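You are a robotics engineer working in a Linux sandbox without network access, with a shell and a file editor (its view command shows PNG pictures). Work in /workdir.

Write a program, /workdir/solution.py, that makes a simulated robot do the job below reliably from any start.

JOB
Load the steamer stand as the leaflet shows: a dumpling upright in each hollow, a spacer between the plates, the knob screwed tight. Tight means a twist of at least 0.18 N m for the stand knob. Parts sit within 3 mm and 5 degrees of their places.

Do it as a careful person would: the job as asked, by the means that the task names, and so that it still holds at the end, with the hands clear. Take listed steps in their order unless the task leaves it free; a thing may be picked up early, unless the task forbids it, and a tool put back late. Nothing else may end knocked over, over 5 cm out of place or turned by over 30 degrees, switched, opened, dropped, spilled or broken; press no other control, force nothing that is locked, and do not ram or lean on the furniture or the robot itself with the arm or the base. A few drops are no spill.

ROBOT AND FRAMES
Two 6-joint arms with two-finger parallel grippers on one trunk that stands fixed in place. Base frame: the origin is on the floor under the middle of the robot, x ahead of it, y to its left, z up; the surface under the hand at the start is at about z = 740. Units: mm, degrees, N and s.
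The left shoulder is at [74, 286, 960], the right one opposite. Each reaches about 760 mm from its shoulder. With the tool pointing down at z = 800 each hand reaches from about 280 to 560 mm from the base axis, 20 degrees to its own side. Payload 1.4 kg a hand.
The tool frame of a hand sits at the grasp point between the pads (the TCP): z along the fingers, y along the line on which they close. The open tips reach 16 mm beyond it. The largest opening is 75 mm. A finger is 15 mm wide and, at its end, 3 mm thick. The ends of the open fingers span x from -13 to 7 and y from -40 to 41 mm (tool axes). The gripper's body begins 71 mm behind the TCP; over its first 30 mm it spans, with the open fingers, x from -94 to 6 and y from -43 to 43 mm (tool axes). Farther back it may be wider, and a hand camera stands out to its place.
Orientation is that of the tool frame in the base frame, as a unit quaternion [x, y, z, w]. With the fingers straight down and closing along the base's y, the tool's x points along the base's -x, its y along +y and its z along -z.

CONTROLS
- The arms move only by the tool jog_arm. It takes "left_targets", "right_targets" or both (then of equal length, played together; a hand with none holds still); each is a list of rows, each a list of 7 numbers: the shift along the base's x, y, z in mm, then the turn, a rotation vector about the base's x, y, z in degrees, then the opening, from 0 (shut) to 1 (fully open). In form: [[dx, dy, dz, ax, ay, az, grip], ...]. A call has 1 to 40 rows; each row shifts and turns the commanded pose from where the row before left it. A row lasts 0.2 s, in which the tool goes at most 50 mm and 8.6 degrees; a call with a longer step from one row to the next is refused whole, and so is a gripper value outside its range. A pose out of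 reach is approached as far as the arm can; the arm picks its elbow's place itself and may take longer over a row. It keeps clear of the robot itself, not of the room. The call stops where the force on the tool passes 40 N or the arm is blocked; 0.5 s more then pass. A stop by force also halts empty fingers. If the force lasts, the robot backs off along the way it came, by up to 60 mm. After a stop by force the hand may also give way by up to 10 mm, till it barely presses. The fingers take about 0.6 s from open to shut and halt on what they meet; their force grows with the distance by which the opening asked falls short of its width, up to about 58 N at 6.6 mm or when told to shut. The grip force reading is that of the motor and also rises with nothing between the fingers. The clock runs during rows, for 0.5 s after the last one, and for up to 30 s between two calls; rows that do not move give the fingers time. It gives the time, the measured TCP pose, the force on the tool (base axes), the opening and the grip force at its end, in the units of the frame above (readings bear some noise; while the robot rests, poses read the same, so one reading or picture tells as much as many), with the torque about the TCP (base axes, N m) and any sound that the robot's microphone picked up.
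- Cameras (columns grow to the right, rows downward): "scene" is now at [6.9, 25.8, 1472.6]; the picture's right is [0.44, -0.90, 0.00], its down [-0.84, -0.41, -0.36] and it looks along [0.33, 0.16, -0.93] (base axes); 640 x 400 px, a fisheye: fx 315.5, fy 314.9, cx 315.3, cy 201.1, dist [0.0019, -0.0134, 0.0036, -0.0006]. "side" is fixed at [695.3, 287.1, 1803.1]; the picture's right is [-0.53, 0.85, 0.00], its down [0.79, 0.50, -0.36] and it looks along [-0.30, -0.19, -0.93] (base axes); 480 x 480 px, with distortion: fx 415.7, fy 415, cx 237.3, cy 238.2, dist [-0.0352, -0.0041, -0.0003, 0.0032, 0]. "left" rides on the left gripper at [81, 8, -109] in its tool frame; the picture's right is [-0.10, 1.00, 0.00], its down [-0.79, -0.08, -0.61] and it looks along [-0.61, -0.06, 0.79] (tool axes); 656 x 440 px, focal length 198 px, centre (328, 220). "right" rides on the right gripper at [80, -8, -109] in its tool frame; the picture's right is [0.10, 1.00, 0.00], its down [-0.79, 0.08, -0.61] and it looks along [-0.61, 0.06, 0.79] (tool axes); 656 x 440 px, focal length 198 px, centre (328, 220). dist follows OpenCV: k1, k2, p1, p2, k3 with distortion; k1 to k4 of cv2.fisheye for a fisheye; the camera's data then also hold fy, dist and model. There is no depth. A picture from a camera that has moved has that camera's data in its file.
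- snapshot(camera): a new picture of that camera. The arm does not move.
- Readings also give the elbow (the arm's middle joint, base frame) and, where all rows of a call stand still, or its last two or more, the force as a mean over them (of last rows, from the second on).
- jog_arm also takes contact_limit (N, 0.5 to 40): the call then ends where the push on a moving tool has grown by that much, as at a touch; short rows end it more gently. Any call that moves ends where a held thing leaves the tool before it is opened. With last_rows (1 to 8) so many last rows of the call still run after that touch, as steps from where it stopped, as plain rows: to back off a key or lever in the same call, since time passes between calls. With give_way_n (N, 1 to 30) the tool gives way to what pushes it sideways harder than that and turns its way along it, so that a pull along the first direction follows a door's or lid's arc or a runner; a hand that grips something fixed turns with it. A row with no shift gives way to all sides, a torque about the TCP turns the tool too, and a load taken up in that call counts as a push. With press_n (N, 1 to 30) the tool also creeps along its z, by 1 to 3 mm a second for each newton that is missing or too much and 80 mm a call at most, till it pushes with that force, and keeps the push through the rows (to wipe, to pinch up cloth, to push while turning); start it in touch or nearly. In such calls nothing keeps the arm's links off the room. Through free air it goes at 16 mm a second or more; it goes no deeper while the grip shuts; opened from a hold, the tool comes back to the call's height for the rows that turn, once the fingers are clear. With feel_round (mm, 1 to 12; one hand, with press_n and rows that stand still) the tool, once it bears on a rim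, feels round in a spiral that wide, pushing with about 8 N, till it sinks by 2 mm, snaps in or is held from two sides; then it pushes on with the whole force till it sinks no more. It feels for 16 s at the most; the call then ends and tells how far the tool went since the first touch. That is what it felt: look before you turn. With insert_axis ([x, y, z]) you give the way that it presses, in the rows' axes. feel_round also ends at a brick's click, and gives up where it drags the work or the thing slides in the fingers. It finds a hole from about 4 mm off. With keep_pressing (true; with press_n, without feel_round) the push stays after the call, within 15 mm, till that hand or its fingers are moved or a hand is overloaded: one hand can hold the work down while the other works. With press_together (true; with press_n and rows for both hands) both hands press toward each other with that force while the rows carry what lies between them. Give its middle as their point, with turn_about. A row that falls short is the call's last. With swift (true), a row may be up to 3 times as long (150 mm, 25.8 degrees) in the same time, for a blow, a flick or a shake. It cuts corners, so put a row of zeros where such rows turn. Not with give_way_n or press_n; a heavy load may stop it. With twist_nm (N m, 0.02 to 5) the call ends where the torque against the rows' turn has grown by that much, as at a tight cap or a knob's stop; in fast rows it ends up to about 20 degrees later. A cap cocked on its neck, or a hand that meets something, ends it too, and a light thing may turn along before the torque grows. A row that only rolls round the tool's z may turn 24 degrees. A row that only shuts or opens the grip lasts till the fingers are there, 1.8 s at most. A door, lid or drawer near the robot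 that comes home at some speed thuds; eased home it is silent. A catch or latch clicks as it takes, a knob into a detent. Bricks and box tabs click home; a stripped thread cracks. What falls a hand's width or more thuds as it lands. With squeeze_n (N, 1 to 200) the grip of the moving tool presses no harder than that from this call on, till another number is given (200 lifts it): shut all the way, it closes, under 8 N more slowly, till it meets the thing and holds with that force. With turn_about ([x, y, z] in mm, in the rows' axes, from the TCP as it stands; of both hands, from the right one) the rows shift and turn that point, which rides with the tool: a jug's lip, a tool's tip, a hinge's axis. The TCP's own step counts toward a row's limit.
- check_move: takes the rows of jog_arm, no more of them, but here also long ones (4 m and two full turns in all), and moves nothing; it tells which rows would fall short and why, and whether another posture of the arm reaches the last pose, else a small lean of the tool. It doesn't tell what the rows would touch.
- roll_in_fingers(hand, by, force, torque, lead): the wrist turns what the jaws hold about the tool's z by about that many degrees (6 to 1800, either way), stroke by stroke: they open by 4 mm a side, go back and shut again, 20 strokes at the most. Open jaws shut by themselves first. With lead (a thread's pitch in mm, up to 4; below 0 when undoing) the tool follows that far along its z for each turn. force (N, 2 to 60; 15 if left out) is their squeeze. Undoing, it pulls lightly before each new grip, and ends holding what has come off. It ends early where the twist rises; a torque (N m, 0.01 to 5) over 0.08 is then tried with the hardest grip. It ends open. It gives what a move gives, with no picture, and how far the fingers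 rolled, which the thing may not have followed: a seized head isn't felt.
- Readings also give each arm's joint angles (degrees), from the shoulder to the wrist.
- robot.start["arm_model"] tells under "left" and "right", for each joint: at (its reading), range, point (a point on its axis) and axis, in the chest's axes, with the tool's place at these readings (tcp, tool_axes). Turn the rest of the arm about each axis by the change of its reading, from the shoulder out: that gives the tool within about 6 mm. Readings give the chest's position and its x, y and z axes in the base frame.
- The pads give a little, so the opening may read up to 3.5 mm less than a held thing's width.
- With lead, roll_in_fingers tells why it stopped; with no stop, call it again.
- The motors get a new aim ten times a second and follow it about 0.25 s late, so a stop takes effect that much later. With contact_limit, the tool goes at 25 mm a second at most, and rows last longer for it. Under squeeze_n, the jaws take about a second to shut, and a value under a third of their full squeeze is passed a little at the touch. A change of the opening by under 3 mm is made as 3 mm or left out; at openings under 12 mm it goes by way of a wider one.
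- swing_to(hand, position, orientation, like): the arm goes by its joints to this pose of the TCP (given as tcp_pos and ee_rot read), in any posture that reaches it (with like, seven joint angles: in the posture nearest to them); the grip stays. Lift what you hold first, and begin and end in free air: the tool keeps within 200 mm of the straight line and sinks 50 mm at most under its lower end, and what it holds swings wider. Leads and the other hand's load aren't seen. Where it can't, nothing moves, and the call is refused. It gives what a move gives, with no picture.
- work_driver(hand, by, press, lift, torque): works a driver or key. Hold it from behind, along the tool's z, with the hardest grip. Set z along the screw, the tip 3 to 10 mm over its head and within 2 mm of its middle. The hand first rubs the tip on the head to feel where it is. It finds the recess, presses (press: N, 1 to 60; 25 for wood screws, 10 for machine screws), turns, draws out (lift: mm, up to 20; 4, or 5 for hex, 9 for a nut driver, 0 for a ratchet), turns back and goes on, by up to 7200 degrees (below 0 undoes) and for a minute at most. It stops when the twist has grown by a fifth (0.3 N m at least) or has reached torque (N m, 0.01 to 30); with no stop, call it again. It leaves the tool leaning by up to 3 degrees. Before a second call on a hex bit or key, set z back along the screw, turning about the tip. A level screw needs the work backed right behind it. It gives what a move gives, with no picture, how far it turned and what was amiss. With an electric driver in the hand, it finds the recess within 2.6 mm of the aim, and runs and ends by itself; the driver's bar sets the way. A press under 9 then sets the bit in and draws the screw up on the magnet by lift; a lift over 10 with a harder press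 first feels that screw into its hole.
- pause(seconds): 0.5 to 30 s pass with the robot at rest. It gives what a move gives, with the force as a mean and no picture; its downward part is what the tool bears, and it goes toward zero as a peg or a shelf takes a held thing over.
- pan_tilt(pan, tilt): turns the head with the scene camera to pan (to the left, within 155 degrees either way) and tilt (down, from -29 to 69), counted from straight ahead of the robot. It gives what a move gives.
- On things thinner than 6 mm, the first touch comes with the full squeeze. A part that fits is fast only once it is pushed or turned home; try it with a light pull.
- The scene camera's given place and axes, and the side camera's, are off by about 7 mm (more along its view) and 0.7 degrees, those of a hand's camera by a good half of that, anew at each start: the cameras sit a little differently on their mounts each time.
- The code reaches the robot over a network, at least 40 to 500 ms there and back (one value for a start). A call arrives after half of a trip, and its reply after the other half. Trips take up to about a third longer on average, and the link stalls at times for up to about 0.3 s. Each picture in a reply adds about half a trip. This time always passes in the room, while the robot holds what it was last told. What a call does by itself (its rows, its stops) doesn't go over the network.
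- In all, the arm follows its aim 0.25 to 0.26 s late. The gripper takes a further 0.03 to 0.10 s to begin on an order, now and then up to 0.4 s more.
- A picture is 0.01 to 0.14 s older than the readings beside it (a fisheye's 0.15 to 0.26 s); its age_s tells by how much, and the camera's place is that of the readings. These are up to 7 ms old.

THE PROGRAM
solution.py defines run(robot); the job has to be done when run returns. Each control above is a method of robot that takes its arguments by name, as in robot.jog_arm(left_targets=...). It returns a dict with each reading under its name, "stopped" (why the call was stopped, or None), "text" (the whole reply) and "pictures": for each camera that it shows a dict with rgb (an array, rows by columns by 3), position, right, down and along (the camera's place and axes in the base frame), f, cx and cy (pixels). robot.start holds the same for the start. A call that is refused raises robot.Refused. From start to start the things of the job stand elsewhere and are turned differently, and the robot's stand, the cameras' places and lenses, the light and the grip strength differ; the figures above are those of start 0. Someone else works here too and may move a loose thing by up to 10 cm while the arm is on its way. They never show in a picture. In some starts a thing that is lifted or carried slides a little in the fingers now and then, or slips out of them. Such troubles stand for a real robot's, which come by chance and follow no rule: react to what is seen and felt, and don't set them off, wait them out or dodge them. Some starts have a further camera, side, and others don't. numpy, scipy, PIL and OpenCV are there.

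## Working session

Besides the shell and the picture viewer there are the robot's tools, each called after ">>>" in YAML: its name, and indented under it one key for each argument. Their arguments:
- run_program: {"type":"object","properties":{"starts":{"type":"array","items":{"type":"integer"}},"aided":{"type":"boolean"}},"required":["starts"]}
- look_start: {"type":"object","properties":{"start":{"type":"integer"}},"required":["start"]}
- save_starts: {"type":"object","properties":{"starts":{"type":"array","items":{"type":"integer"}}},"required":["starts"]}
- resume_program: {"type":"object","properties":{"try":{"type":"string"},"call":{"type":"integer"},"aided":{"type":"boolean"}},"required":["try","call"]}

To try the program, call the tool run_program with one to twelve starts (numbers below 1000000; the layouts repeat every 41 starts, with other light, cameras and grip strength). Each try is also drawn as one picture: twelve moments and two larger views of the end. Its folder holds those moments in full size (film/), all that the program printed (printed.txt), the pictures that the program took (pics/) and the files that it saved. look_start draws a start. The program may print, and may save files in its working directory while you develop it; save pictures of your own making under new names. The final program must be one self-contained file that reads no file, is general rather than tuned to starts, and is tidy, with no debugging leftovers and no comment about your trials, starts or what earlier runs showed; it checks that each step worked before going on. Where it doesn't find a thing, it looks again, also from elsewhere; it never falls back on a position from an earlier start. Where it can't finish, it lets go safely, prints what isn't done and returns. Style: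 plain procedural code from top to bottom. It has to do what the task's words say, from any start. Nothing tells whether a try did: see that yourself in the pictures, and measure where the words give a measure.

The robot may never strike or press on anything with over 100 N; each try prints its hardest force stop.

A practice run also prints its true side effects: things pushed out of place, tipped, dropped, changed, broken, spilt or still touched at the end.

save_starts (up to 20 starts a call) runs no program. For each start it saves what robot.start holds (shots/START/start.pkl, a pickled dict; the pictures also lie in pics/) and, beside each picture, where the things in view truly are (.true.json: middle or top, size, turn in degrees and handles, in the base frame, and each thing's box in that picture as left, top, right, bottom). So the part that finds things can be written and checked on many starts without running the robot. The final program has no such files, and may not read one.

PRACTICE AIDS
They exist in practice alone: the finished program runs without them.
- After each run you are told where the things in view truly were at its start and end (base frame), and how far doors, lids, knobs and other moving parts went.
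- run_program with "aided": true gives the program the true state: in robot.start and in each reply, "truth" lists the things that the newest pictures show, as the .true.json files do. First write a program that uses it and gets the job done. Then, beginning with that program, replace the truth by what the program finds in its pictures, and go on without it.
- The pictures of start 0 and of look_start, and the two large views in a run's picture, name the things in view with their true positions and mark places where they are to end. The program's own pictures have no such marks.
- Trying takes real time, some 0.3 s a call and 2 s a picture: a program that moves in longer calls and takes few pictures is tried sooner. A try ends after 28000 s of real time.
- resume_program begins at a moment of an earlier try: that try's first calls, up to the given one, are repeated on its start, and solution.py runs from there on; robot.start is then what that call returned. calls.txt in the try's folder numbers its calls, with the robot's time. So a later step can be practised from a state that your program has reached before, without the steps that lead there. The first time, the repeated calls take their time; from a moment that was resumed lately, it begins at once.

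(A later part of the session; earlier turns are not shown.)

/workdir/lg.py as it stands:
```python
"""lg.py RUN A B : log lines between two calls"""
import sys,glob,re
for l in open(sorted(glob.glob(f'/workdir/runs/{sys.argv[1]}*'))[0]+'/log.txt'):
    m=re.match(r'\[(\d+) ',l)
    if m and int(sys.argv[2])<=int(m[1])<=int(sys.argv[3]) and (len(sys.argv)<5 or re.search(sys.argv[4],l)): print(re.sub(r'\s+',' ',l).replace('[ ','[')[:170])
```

```bash
cd /workdir && cat ex12.py | cut -c1-200; cat gs3.py | cut -c1-220; python3 lg.py 048_start88 586 760 | grep -v "stops so far" | grep -E "Trying|grip|in hand|UPRIGHT|FETCH|SHIFT|study|found|NESTED" | cut -c1-170
```

```text
def body(robot):
    wake(robot); calibrate(); survey()
    while not stack():
        try: place_stand()
        except Trouble as e: say(e); clear_hands(); search()
    rng=np.random.default_rng(int(W.stand.place[0]*10))
    def top():
        T=[t for t in W.robot.last.get('truth') or [] if t['name']=='steamer plate']
        S=[t for t in W.robot.last.get('truth') or [] if t['name']=='steamer stand']
        t=max(T,key=lambda t:t['centre'][2]); return np.array(t['centre']),t['yaw'],t.get('tilt') or 0
    HOLDS['plate'].tilts=(42,)
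    for squeeze,onward in rng.permutation([(40,0),(60,0),(40,1),(60,1)]):
        HOLDS['plate'].squeeze=int(squeeze)
        try:
            base=seat()+52*UP; rise=(rod_top()-base)[2]+22
            arm=fetch('plate',[w for w in ways_to_put("plate",base,rise) if w.arm.name=="left"]); heading=best_heading(arm,base,rise)
            pose=lambda up,aside=0: pose_for(arm.load,rod_top()+aside+up*UP,heading)
            look_at_stand(arm,*pose(22)); travel(arm,*pose(22)); check_load(arm,look(arm))
            for n in range(8):
                aside=np.r_[rng.normal(0,.5,2),0]; n0=W.robot.n
                come_down(arm,*pose(4,aside),(1.1,3),arm.load.place,bool(onward)); a=top(); n1=W.robot.n
                glide(arm,*pose(-11,aside),0.1,False); b=top()
                say('ENTRY',squeeze,onward,n,(n1-n0)//2,b[0]-a[0],wrap(b[1]-a[1]),b[2],arm.width,miss_of(arm,*pose(-11,aside))[:3])
                glide(arm,*pose(22),0.2,False)
                if b[2]>3: break
        except Trouble as e: say('T',e)
        try: clear_hands(); empty_hands()
        except Trouble as e:
            say('T2',e)
            try: clear_hands(); search()
            except Trouble as e: say('T3',e)
    clear_hands()
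"""gs3.py RUNS : soft grips as sequences of calls; prints those that lose width+force"""
import sys,pickle,glob,numpy as np
def grips(names):
  for run in sorted(sum([glob.glob(f'/workdir/runs/{a}*') for a in names],[])):
    try: C=pickle.load(open(run+'/calls.pkl','rb'))
    except Exception: continue
    sq={'left':200,'right':200}; ask={'left':75,'right':75}; cur={}; t=0
    for n,(k,kw,r) in enumerate(C):
        if r=='refused': continue
        dt=r['time']-t if 'time' in r else 0; t=r.get('time',t)
        if k!='jog_arm': continue
        h='left' if 'left_targets' in kw else 'right'; R=np.array(kw[h+'_targets']); a=R[-1,6]*75; sq[h]=kw.get('squeeze_n',sq[h])
        if a==0 and ask[h]>35 and sq[h]<7: cur[h]=dict(run=run[-11:],n=n,sq=sq[h],s=[],P=np.array(r[h+'_tcp_pos']))
        if h in cur:
            if a>35: yield cur.pop(h)
            else: cur[h]['s'].append((a,len(R),dt,r[h+'_width'],r[h+'_finger_force'],bool(r['stopped'])))
        ask[h]=a
fmt=lambda g:'%s %d sq%g '%(g['run'],g['n'],g['sq'])+' '.join('[%.1f x%d %.1fs %.1f/%.1f%s]'%(*s[:5],'!'*s[5]) for s in g['s'][:6])
if __name__=='__main__':
    prev=None
    for g in grips(sys.argv[1:]):
        z=g['s'][-1][3]+g['s'][-1][4]
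        if (z<32.3 or g['s'][-1][3]<27.5) and (prev is None or prev[0]>33 or np.linalg.norm(prev[1]-g['P'])>20): print(fmt(g))
        prev=z,g['P']
[591 1219s] grip [0.93 0.95 1.13] 31.1 3.4 
[591 1219s] in hand dumpling True [0.63 0.34] [0. 0. 0.] 31.1 3.4 T [-126.3 346.3 21. ] tilt 0 
[593 1222s] in hand dumpling True [0.42 0.31] [0. 0. 0.] 31.1 2.8 T [-126.2 345.8 -24.3] tilt 0 
[594 1227s] PRINT Trying again: the right arm stopped short: stopped in row 10 (right hand): the held thing left the tool; the commanded pose is now the measured one. 
[598 1230s] found dumpling [411.49 1.3 740. ] 0.0 T [-51.5 43.7 25. ] tilt 0 
[603 1247s] study [416.9 7.99 766.91] 128 -133 0.58 0.01 T [-46.2 48.3 30.7] tilt 0 
[607 1252s] study [416.81 7.89 767.1 ] 129 -133 0.58 0.01 T [-46.2 48.2 30.7] tilt 0 
[612 1269s] study [416.96 8.47 766.26] 126 -131 0.57 0.01 T [-46.3 48.5 30.7] tilt 0 
[616 1279s] study [417.2 8.31 766.19] 126 -132 0.50 0.01 T [-46.2 48.5 30.7] tilt 0 
[643 1353s] found dumpling [411.22 0.59 740. ] 0.0 T [-51.2 44.4 25. ] tilt 0 
[648 1368s] study [411.56 5.15 775.84] 154 -121 0.61 0.02 T [-47.1 47.2 27.2] tilt 0 
[652 1373s] study [411.79 5.42 775.33] 152 -120 0.60 0.03 T [-47.2 47.5 27.4] tilt 0 
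[657 1389s] study [411.53 4.88 774.5 ] 153 -119 0.59 0.03 T [-47.2 47.8 28.4] tilt 0 
[661 1400s] study [414.94 -10.07 763.51] 122 117 0.52 0.02 T [-47.2 40.1 32.2] tilt 0 
[661 1400s] UPRIGHT dumpling [414.94 -10.07 763.51] 122 117 -> [366. -256. 765.84] right pick -52 0.0 -20 -40 left 102 90.0 cost 36.2 13.6 
[673 1431s] grip [0.69 -1.28 1.57] 31.1 4.2 
[673 1431s] in hand dumpling False [4.71 1.5 ] [0. 0. 0.] 31.1 4.2 T [-48.8 39.3 32.1] tilt 0 
[675 1434s] in hand dumpling True [2. -0.44] [0. 0. 0.] 31.1 3.2 T [-48.5 39.2 -12.7] tilt 0 
[678 1449s] in hand dumpling True [0.19 -0.07] [0. 0. 0.] 31.1 3.0 T [-55.6 269.2 -21.1] tilt 0 
[679 1452s] PRINT Trying again: the right arm stopped short: stopped in row 5 (right hand): the held thing left the tool; the commanded pose is now the measured one. 
[682 1457s] in hand dumpling True [-2.19 0.57] [0. 0. 0.] 30.8 2.4 T [-56.2 270.3 -22.9] tilt 0 
[688 1466s] study [363.87 -264.46 769.78] 122 -95 0.80 0.19 T [-55.2 277.3 26. ] tilt 0 
[692 1477s] study [362.73 -264.75 767.68] 119 -92 0.82 0.22 T [-55. 278.1 27.3] tilt 0 
[692 1477s] UPRIGHT dumpling [362.73 -264.75 767.68] 119 -92 -> [350. -256. 750.24] right pick 77 -0.0 50 -40 left 31 90.0 cost 13.1 7.3 
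[703 1500s] grip [0.11 -0.06 0.37] 31.1 3.5 
[703 1500s] in hand dumpling True [1.38 0.58] [0. 0. 0.] 31.1 3.5 T [-55.8 278.8 28.7] tilt 0 
[705 1503s] in hand dumpling True [0.13 0.63] [0. 0. 0.] 31.1 3.6 T [-55.7 278.7 -15.9] tilt 0 
[707 1510s] in hand dumpling True [1.63 0.39] [0. 0. 0.] 31.1 3.8 T [-46.2 262.2 25.6] tilt 0 
[713 1519s] FETCH dumpling [350.41 -254.19 744. ] right tilt 12 pick 10 cost 8.9 
[724 1540s] grip [0.56 -0.06 0.79] 28.0 3.4 
[724 1540s] in hand dumpling True [2.6 -0.13] [0. 0. 0.] 28.0 3.4 T [-41.7 250.5 21. ] tilt 0 
[726 1544s] in hand dumpling True [0.65 -0.14] [0. 0. 0.] 28.0 3.5 T [-44.6 250.6 -23.7] tilt 0 
[728 1548s] in hand dumpling True [0.87 0.15] [0. 0. 0.] 28.0 3.4 T [-46. 57.7 -45.3] tilt 0 
[734 1558s] NESTED [-0.39 -0.4 0. ] T [0.6 4.7 -52. ] tilt 0 
[734 1558s] SHIFT knob [650.88 -240.32 740. ] -> [478. 32. 740.] right tilt 42 5.767297630776535 50.0 cost 19.3 
[744 1578s] grip [2. 0.22 1.44] 29.4 38.3 
[744 1578s] in hand knob True [0.13 -0.25] [0. 0. 0.] 29.4 38.3 T none 
[746 1582s] in hand knob True [0.39 0.2 ] [0. 0. 0.] 29.4 38.1 T none 
[748 1587s] in hand knob True [0.11 0.11] [0. 0. 0.] 29.4 37.4 T none 
[754 1596s] FETCH knob [478.87 32.65 740. ] left tilt 8 pick -40 cost 9.9 
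```

```bash
cd /workdir && ls -d runs/041* | wc -l; sed -n '/^def body/,/^def run/p' $(ls -d runs/041* | head -1)/solution.py | cut -c1-200; cat gs5.py | cut -c1-220; python3 gs3.py 036 040 041 042 047 048 2>&1 | tail -40 | cut -c1-200
```

```text
6
def body(robot):
    wake(robot); calibrate(); survey(); rng=np.random.default_rng(int(abs(W.stand.place[0])*100)); k=rng.integers(6)
    a=W.arms['left']
    for call in (lambda:robot.check_move(left_targets=[[0]*6+[1]]),lambda:robot.pan_tilt(pan=10,tilt=55),lambda:robot.pan_tilt(pan=10,tilt=55)):
        r=call(); say('POLL',r.get('time'),r.get('left_width'))
    for n,d in enumerate(sorted(loose('dumpling'),key=lambda d:length(d.place-W.arms['right'].foot))):
        v=VARIANTS[(n+k)%6]; best=(np.inf,)
        for arm in sorted(W.arms.values(),key=lambda a:length(a.foot-d.place)):
            for tilt in ([0,12,24,35,45] if n<8 else [24,35,12]):
                load=ideal_load('dumpling',tilt); c=heading_costs(arm,load,d.place,HOVER,12,obstacles(d))
                if c.min()<12 and not np.isfinite(best[0]): best=c.min(),arm,load,HEADINGS[np.argmin(c)],tilt
        if not np.isfinite(best[0]): continue
        _,arm,load,h,tilt=best; out=[]; Z=[]
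        try:
            hover_over(arm,d,load,h); p,a=pose_for(load,d.place,h); come_down(arm,p,a,(2.5,2.2),load.place)
            for i in range(32):
                raw(arm,[50],200 if v[0]!='A' else None) if i==0 else 0
                t=W.robot.time; s=shut(arm,v); w,f=arm.width,arm.pinch; Z.append(w+f); out.append('%.1f/%.1f%s'%(w,f,s))
                if i%8==5 and f>.5:
                    now=tool_pose(arm)[0]
                    for up,pace in ((30,.6),(.5,.3)):
                        try: glide(arm,now+up*UP,a,pace)
                        except Trouble: out[-1]+='>STOP'
                        out[-1]+='>%.1f/%.1f'%(arm.width,arm.pinch)
                        if up>1 and i==5: look(arm); out[-1]+=vs_truth(new_thing('dumpling',d.place+tool_pose(arm)[0]-now)).replace(' ',',')
                raw(arm,[50]); arm.shut=False
                if w<27 or (i>0 and max(Z[-2:])<max(Z)-2.5) or (i>0 and f<.3 and Z[-2]<w+.3): break
                if i%8==7 and i<31: lift_clear(arm); spot(look(arm),d); p,a=pose_for(load,d.place,h); come_down(arm,p,a,(2.5,2.2),load.place)
                elif i%2: glide(arm,p+(-1)**(i//2)*rng.uniform(0,2.0)*a[:,1]+rng.uniform(-1,1.5)*UP,a,.3)
            lift_clear(arm); spot(look(arm),d)
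        except Trouble as e:
            out.append('TROUBLE %s'%(str(e)[-40:]))
            with suppress(Trouble): clear_hands()
        say('G',v,arm.name[0],tilt,d.place[:2].round(0),len(Z),' '.join(out))
_print0=_print
def _print(s):
    if 'real' in s or 'Trace' in s or 'Error' in s: _print0(s)

def run(robot): dev_run(robot, body)
from gs3 import *
import collections
for names in (['028'],['029'],['033'],['035','036'],['040'],['041'],['042']):
    G=list(grips(names)); H=collections.defaultdict(list)
    for g in G: H[g['s'][0][1],g['sq']].append(g)
    for k,gs in H.items():
        if len(gs)<30: continue
        A=np.array([g['s'][0][2:5] for g in gs]); z=A[:,1]+A[:,2]
        print(names,'rows,sq',k,len(gs),'dt',np.percentile(A[:,0],[5,50,95,99]).round(1),'w',np.percentile(A[:,1],[0,1,5,50,95]).round(1),'w+f',np.percentile(z,[0,1,5,25,50]).round(1),'n<32.3:',(z<32.3).sum())
G=list(grips(['042']))
for g in sorted(G,key=lambda g:g['s'][0][3]+g['s'][0][4])[:9]+G[:5]: print(fmt(g)[:150])
036_start19 160 sq3 [0.0 x1 1.8s 32.0/5.1] [30.4 x1 0.7s 31.6/3.7] [30.4 x8 3.3s 29.6/3.4!] [30.4 x3 1.2s 30.4/0.0] [30.4 x11 3.0s 30.4/0.1] [30.4 x1 1.3s 30.4/0.0]
036_start19 400 sq3 [0.0 x1 2.6s 28.1/13.0] [27.7 x1 0.8s 26.5/8.5] [27.7 x8 2.7s 26.5/8.9] [27.7 x27 6.7s 26.5/8.8] [27.7 x1 0.7s 26.5/8.6]
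/036_start2 598 sq3 [0.0 x1 1.8s 32.3/3.3] [30.7 x1 0.9s 32.3/3.2] [30.7 x7 2.7s 32.3/3.7] [30.7 x24 6.6s 30.7/0.0!] [30.7 x1 0.8s 30.7/0.0]
040_start55 536 sq3 [0.0 x1 1.7s 32.9/2.0] [31.3 x1 0.8s 31.4/0.0!] [31.3 x1 0.9s 31.4/0.0]
040_start55 651 sq3 [0.0 x1 2.7s 25.3/9.5] [24.9 x1 0.7s 24.5/5.2] [24.9 x8 2.6s 24.5/5.5] [24.9 x17 4.5s 24.5/5.2] [24.9 x6 2.1s 24.5/5.0] [24.9 x6 1.7s 24.5/5.3]
040_start55 677 sq3 [0.0 x1 1.9s 27.2/2.3] [26.8 x1 0.7s 27.2/1.7] [26.8 x8 2.4s 27.2/1.8] [26.8 x13 4.2s 27.2/1.8] [26.8 x5 2.2s 27.2/2.1] [26.8 x10 2.6s 27.2/2.5]
040_start55 728 sq3 [0.0 x1 2.2s 25.4/5.6] [25.0 x1 0.7s 25.2/3.9] [25.0 x8 2.4s 25.2/4.6] [25.0 x13 4.2s 25.2/4.3] [25.0 x7 2.4s 25.2/4.0] [25.0 x6 1.8s 25.2/3.9]
040_start55 749 sq3 [0.0 x1 2.7s 25.0/8.0] [24.6 x1 0.7s 24.6/6.0] [24.6 x8 2.6s 24.6/6.1] [24.6 x14 3.9s 24.6/6.0] [24.6 x6 2.1s 24.6/5.8] [24.6 x6 1.7s 24.6/6.2]
040_start55 773 sq3 [0.0 x1 3.1s 24.6/14.6] [24.2 x1 0.8s 24.7/5.1] [24.2 x8 2.4s 24.7/5.6] [24.2 x13 3.9s 24.7/5.0] [24.2 x5 1.9s 24.7/5.0] [24.2 x10 2.6s 24.7/4.7]
040_start55 796 sq3 [0.0 x1 2.7s 25.1/8.8] [24.7 x1 0.8s 24.7/6.9] [24.7 x8 2.6s 24.7/6.3] [24.7 x13 3.6s 24.7/5.8] [24.7 x6 2.0s 24.7/6.3] [24.7 x6 1.8s 24.7/6.1]
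040_start55 816 sq3 [0.0 x1 2.1s 28.2/1.5] [0.0 x1 1.2s 24.7/6.9] [24.3 x1 0.8s 24.7/6.5] [24.3 x7 2.2s 24.7/6.8] [24.3 x13 4.0s 24.7/7.0] [24.3 x7 2.6s 24.7/6.9]
040_start55 860 sq3 [0.0 x1 1.7s 33.4/2.3] [0.0 x1 1.3s 28.3/15.0] [27.9 x1 1.2s 27.8/2.5] [27.9 x8 2.9s 27.8/2.6] [27.9 x15 4.1s 27.8/2.7] [27.9 x6 2.0s 27.8/2.4]
040_start55 933 sq3 [0.0 x1 1.9s 28.4/7.4] [28.0 x1 0.8s 27.4/2.6] [28.0 x7 2.8s 27.4/2.9] [28.0 x32 7.5s 27.4/2.5] [28.0 x5 2.4s 27.4/2.7] [28.0 x8 2.1s 27.4/2.8]
040_start55 958 sq3 [0.0 x1 2.7s 25.6/8.4] [25.2 x1 0.8s 25.1/6.3] [25.2 x8 2.8s 25.1/6.1] [25.2 x28 7.0s 25.1/6.4] [25.2 x7 2.4s 25.1/6.2] [25.2 x7 2.0s 25.1/6.5]
040_start58 555 sq3 [0.0 x1 3.0s 27.0/17.5] [26.6 x1 0.8s 25.5/9.7] [26.6 x8 2.9s 25.5/9.3] [26.6 x40 11.1s 25.5/9.3] [26.6 x12 3.0s 25.5/8.9] [26.6 x5 2.4s 25.5/9.2]
041_start19 59 sq3 [0.0 x1 1.9s 31.6/10.3] [30.0 x1 1.2s 30.4/0.0]
041_start19 149 sq4 [0.0 x1 1.7s 32.4/2.4] [30.8 x1 0.6s 30.4/0.2!]
041_start19 285 sq3 [0.0 x1 3.8s 0.0/29.2]
041_start22 643 sq3 [0.0 x1 3.9s 0.0/26.4]
041_start22 740 sq4 [0.0 x1 2.2s 31.5/2.2] [29.9 x1 1.4s 30.0/0.0]
041_start58 173 sq4 [0.0 x1 1.8s 32.3/2.1] [30.7 x1 0.6s 30.4/0.8!]
041_start58 348 sq3 [0.0 x1 1.8s 31.5/5.2] [29.9 x1 0.7s 31.5/4.0] [29.9 x4 2.1s 30.8/17.7] [29.9 x6 1.6s 29.6/0.0!]
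041_start58 853 sq3 [0.0 x1 2.0s 31.2/10.1] [29.6 x1 1.2s 29.6/0.5]
041_start60 344 sq3 [0.0 x1 3.7s 0.0/15.8]
041_start63 591 sq4 [0.0 x1 2.5s 26.3/0.4] [0.0 x1 1.4s 24.6/5.7] [24.2 x1 1.3s 24.1/0.6]
042_start10 162 sq3 [0.0 x5 3.1s 31.3/4.5] [0.0 x1 1.0s 31.3/4.3] [30.9 x2 1.2s 31.3/4.2] [30.9 x7 3.1s 31.6/0.1!] [30.9 x1 1.0s 31.6/0.0]
042_start63 122 sq3 [0.0 x5 3.3s 26.3/4.0] [0.0 x1 1.3s 24.3/6.6] [0.0 x1 0.8s 24.4/6.9] [24.0 x2 1.5s 23.8/1.7] [24.0 x7 2.7s 23.8/1.4] [24.0 x16 4.8s 23.8/0.9]
047_start46 252 sq3 [0.0 x5 2.6s 31.4/2.9] [0.0 x1 0.9s 31.4/3.7] [31.0 x2 1.2s 31.4/3.4] [31.0 x7 3.0s 31.4/3.3] [31.0 x16 3.8s 29.1/0.0!] [31.0 x1 1.8s 29.1/0.1]
047_start46 279 sq3 [0.0 x5 3.4s 28.6/6.5] [0.0 x1 1.0s 28.6/6.8] [28.2 x2 1.2s 28.6/6.9] [28.2 x8 2.8s 28.6/7.0] [28.2 x40 4.0s 27.4/7.8!] [28.2 x3 1.4s 27.4/7.8]
048_start88 229 sq3 [0.0 x5 2.8s 31.1/3.7] [0.0 x1 1.0s 31.1/4.0] [30.7 x2 1.2s 31.1/4.2] [30.7 x8 3.8s 31.6/0.1!] [30.7 x1 1.0s 31.6/0.0]
048_start88 588 sq3 [0.0 x5 2.8s 31.1/3.6] [0.0 x1 1.1s 31.1/3.2] [30.7 x2 1.2s 31.1/3.4] [30.7 x7 3.2s 31.1/2.8] [30.7 x21 4.4s 30.2/0.0!] [30.7 x1 1.0s 30.2/0.0]
048_start88 721 sq3 [0.0 x5 3.1s 28.0/3.2] [0.0 x1 1.0s 28.0/4.1] [27.6 x2 1.1s 28.0/3.4] [27.6 x8 3.3s 28.0/3.5] [27.6 x14 4.9s 28.0/3.4] [27.6 x5 3.0s 28.0/4.3]
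048_start89 103 sq3 [0.0 x5 2.9s 31.2/3.2] [0.0 x1 1.0s 31.2/3.5] [30.8 x2 1.4s 31.2/2.9] [30.8 x8 3.5s 31.2/3.4] [30.8 x28 4.8s 31.5/0.1!] [30.8 x1 1.0s 31.5/0.0]
048_start89 362 sq3 [0.0 x5 2.8s 31.2/4.2] [0.0 x1 1.1s 31.2/4.8] [30.8 x2 1.3s 31.2/4.1] [30.8 x8 3.5s 31.2/4.0] [30.8 x17 3.8s 28.9/8.3!] [30.8 x3 1.5s 31.5/0.0]
048_start92 396 sq3 [0.0 x5 3.3s 26.7/2.0] [0.0 x1 0.8s 27.1/6.3] [0.0 x1 0.9s 27.1/6.6] [26.7 x2 1.6s 27.1/0.1] [26.7 x1 1.2s 27.1/0.8]
```

```bash
cd /workdir && f=$(ls -d runs/041* | head -1); grep -n -A26 "^def raw" $f/solution.py | cut -c1-220; grep -n "^VARIANTS" $f/solution.py | cut -c1-300; cat gv.py | cut -c1-200 | head -20; python3 gv.py 041 2>&1 | tail -12 | cut -c1-250
```

```text
2564:def raw(arm,openings,sq=None):
2565-    o={} if sq in (None,arm.squeeze) else {'squeeze_n':sq}; arm.squeeze=sq or arm.squeeze; arm.opening=openings[-1]
2566-    r=W.robot.jog_arm(**{arm.name+'_targets':[[0]*6+[w/75] for w in openings]},**o); read_arm(arm,r)
2567-    if r['stopped']: arm.aim=arm.q.copy()
2568-    return '!' if r['stopped'] else ''
2569-def shut(arm,v):
2570-    if v[0]=='A': jaws(arm,0,float(v[1:])); return ''
2571-    w=float(v[1:]); s=''
2572-    if v[0]=='P': s+=raw(arm,[w+6.1,w+3.05],200)
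2573-    s+=raw(arm,[w],200)
2574-    return s
2575-VARIANTS=['A3','P33.3','Q33.3','A4','P32.3','Q34.3']
2576-def body(robot):
2577-    wake(robot); calibrate(); survey(); rng=np.random.default_rng(int(abs(W.stand.place[0])*100)); k=rng.integers(6)
2578-    a=W.arms['left']
2579-    for call in (lambda:robot.check_move(left_targets=[[0]*6+[1]]),lambda:robot.pan_tilt(pan=10,tilt=55),lambda:robot.pan_tilt(pan=10,tilt=55)):
2580-        r=call(); say('POLL',r.get('time'),r.get('left_width'))
2581-    for n,d in enumerate(sorted(loose('dumpling'),key=lambda d:length(d.place-W.arms['right'].foot))):
2582-        v=VARIANTS[(n+k)%6]; best=(np.inf,)
2583-        for arm in sorted(W.arms.values(),key=lambda a:length(a.foot-d.place)):
2584-            for tilt in ([0,12,24,35,45] if n<8 else [24,35,12]):
2585-                load=ideal_load('dumpling',tilt); c=heading_costs(arm,load,d.place,HOVER,12,obstacles(d))
2586-                if c.min()<12 and not np.isfinite(best[0]): best=c.min(),arm,load,HEADINGS[np.argmin(c)],tilt
2587-        if not np.isfinite(best[0]): continue
2588-        _,arm,load,h,tilt=best; out=[]; Z=[]
2589-        try:
2590-            hover_over(arm,d,load,h); p,a=pose_for(load,d.place,h); come_down(arm,p,a,(2.5,2.2),load.place)
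2575:VARIANTS=['A3','P33.3','Q33.3','A4','P32.3','Q34.3']
"""gv.py RUN [variant]: summary of grip variants"""
import sys,glob,re,numpy as np
np.set_printoptions(precision=1,suppress=True,linewidth=200)
S={}
for run in sorted(glob.glob(f'/workdir/runs/{sys.argv[1]}_*')):
    for l in open(run+'/log.txt'):
        m=re.search(r'\] G (\S+) (\w) (\S+) \[.*?\] (\d+) (.*)',l)
        if not m: continue
        G=[(float(a),float(b)) for a,b in re.findall(r'(?:^| )(\d+\.\d)/(\d+\.\d)',m[5])]; S.setdefault(m[1],[]).append((run.split('start')[-1],m[2],m[3],G,m[5]))
for v,L in sorted(S.items()):
    A=np.array([g for *_,G,_ in L for g in G[:-1] if g[1]>.5] or [(0,0)])
    print(v,'dumplings',len(L),'grips',sum(len(x[3]) for x in L),'w',np.percentile(A[:,0],[1,10,50,90,99]),'f',np.percentile(A[:,1],[1,10,50,90,99]),'stops',sum(x[4].count('!') for x in L),'STOP',sum(
    for s,h,t,G,txt in L:
        z=[w+f for w,f in G]
        if len(sys.argv)>2 and v not in sys.argv[2:]: continue
        print('   ',s,h,t,len(G),'z %.1f..%.1f'%(np.median(z[:3] or [0]),np.median(z[-3:] or [0])),'|',' '.join(re.sub(r'T,.*','',x) for x in txt.split()[-4:])[:100])
    19 l 0 24 z 35.2..34.8 | 33.9/0.7! 34.3/1.6!>34.7/0.0>34.7/0.1 34.7/0.1 34.7/0.1
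    19 l 24 30 z 35.6..34.1 | 33.1/1.6! 33.1/1.7! 33.9/0.2! 33.9/0.1
    22 l 0 11 z 35.6..34.7 | 32.7/1.5! 34.6/0.7 32.3/2.2! 34.6/0.1!
    22 l 24 17 z 35.3..34.7 | 34.6/0.9>STOP>34.6/0.4>34.6/1.0 30.4/5.2! 34.6/0.1 34.6/0.0
    55 r 0 3 z 34.2..34.2 | 34.2/0.6 34.1/0.0 34.1/0.1
    55 r 24 32 z 35.3..35.7 | 33.0/2.1! 34.3/1.7!>34.3/1.6>34.3/1.5 33.2/2.5! 33.4/1.6!
    58 r 0 6 z 35.2..33.9 | 34.2/1.1 34.6/0.6 33.8/0.0 33.8/0.1
    58 r 24 16 z 35.4..34.3 | 33.1/2.2! 34.2/1.1!>34.2/1.6>34.2/1.5 34.2/0.1 34.2/0.0
    60 r 0 4 z 35.9..34.7 | 34.5/1.4 33.7/4.7! 34.1/0.4 34.1/0.6
    60 r 24 12 z 35.5..33.9 | 34.5/1.5 32.6/2.6! 33.9/0.0! 33.9/0.0
    63 r 0 2 z 34.5..34.5 | 34.5/0.0 34.5/0.0
    63 r 24 32 z 35.0..34.4 | 32.7/1.4! 32.6/1.5>32.7/1.7>32.7/2.3 32.9/1.5 34.1/0.5
```

```bash
cd /workdir && cp -r src bak/s049 && ls && wc -l src/*.py && cat build.sh
```

```text
aik.py
ba0.py
bak
bl.py
bl2.py
build.sh
cl.py
devlib.py
dn.py
e1.py
ed.py
en.py
ex1.py
ex10.py
ex11.py
ex12.py
ex13.py
ex2.py
ex3.py
ex4.py
ex5.py
ex6.py
ex7.py
ex8.py
ex9.py
fd.pkl
fd1.py
fd2.py
fit0.py
fit1.py
fr0.py
fr1.py
fr2.py
g1.py
g15.py
g2.py
g3.py
g4.py
g5.py
gr.py
gs.py
gs2.py
gs3.py
gs4.py
gs5.py
gv.py
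gz.py
hb.py
hb2.py
hb3.py
hol.pkl
hv.py
kin.py
lg.py
lst.py
m1.py
m2.py
m3.py
m4.py
m5.py
m6.py
nz.py
nz2.py
nz3.py
nz4.py
nz5.py
nz6.py
nz7.py
o0.txt
o1.txt
o2.txt
off.py
pe.py
pe2.py
pe3.py
pe4.py
pics
pl.pkl
pl0.py
pl1.py
pl2.py
pl3.py
pl4.py
pl5.py
ps.pkl
pt.py
pw.py
q1.py
q2.py
q3.py
q4.py
q5.py
rp.py
runs
shots
show.py
sight9.pkl
sl.py
slam0.py
solution.py
sp1.py
src
start0
states.txt
t1.py
t2.py
t3.py
t4.py
th.py
tl.py
tl2.py
tr.py
u1.py
u2.py
u3.py
v
vw.py
    95 src/dev.py
   229 src/p1_kin.py
   221 src/p2_motion.py
   305 src/p3_calib.py
   465 src/p4_things.py
   246 src/p5_plan.py
   475 src/p6_skills.py
   568 src/p7_job.py
  2604 total
#!/bin/bash
# ./build.sh            -> final program; ./build.sh FILE -> dev build with FILE as main (defines body(robot))
cd /workdir
if [ -z "$1" ]; then cat src/p*.py > solution.py
else (cat src/p*.py src/dev.py $1; echo; echo "def run(robot): dev_run(robot, body)") > solution.py; fi
python3 -c "import ast;ast.parse(open('solution.py').read())" && wc -l solution.py
```

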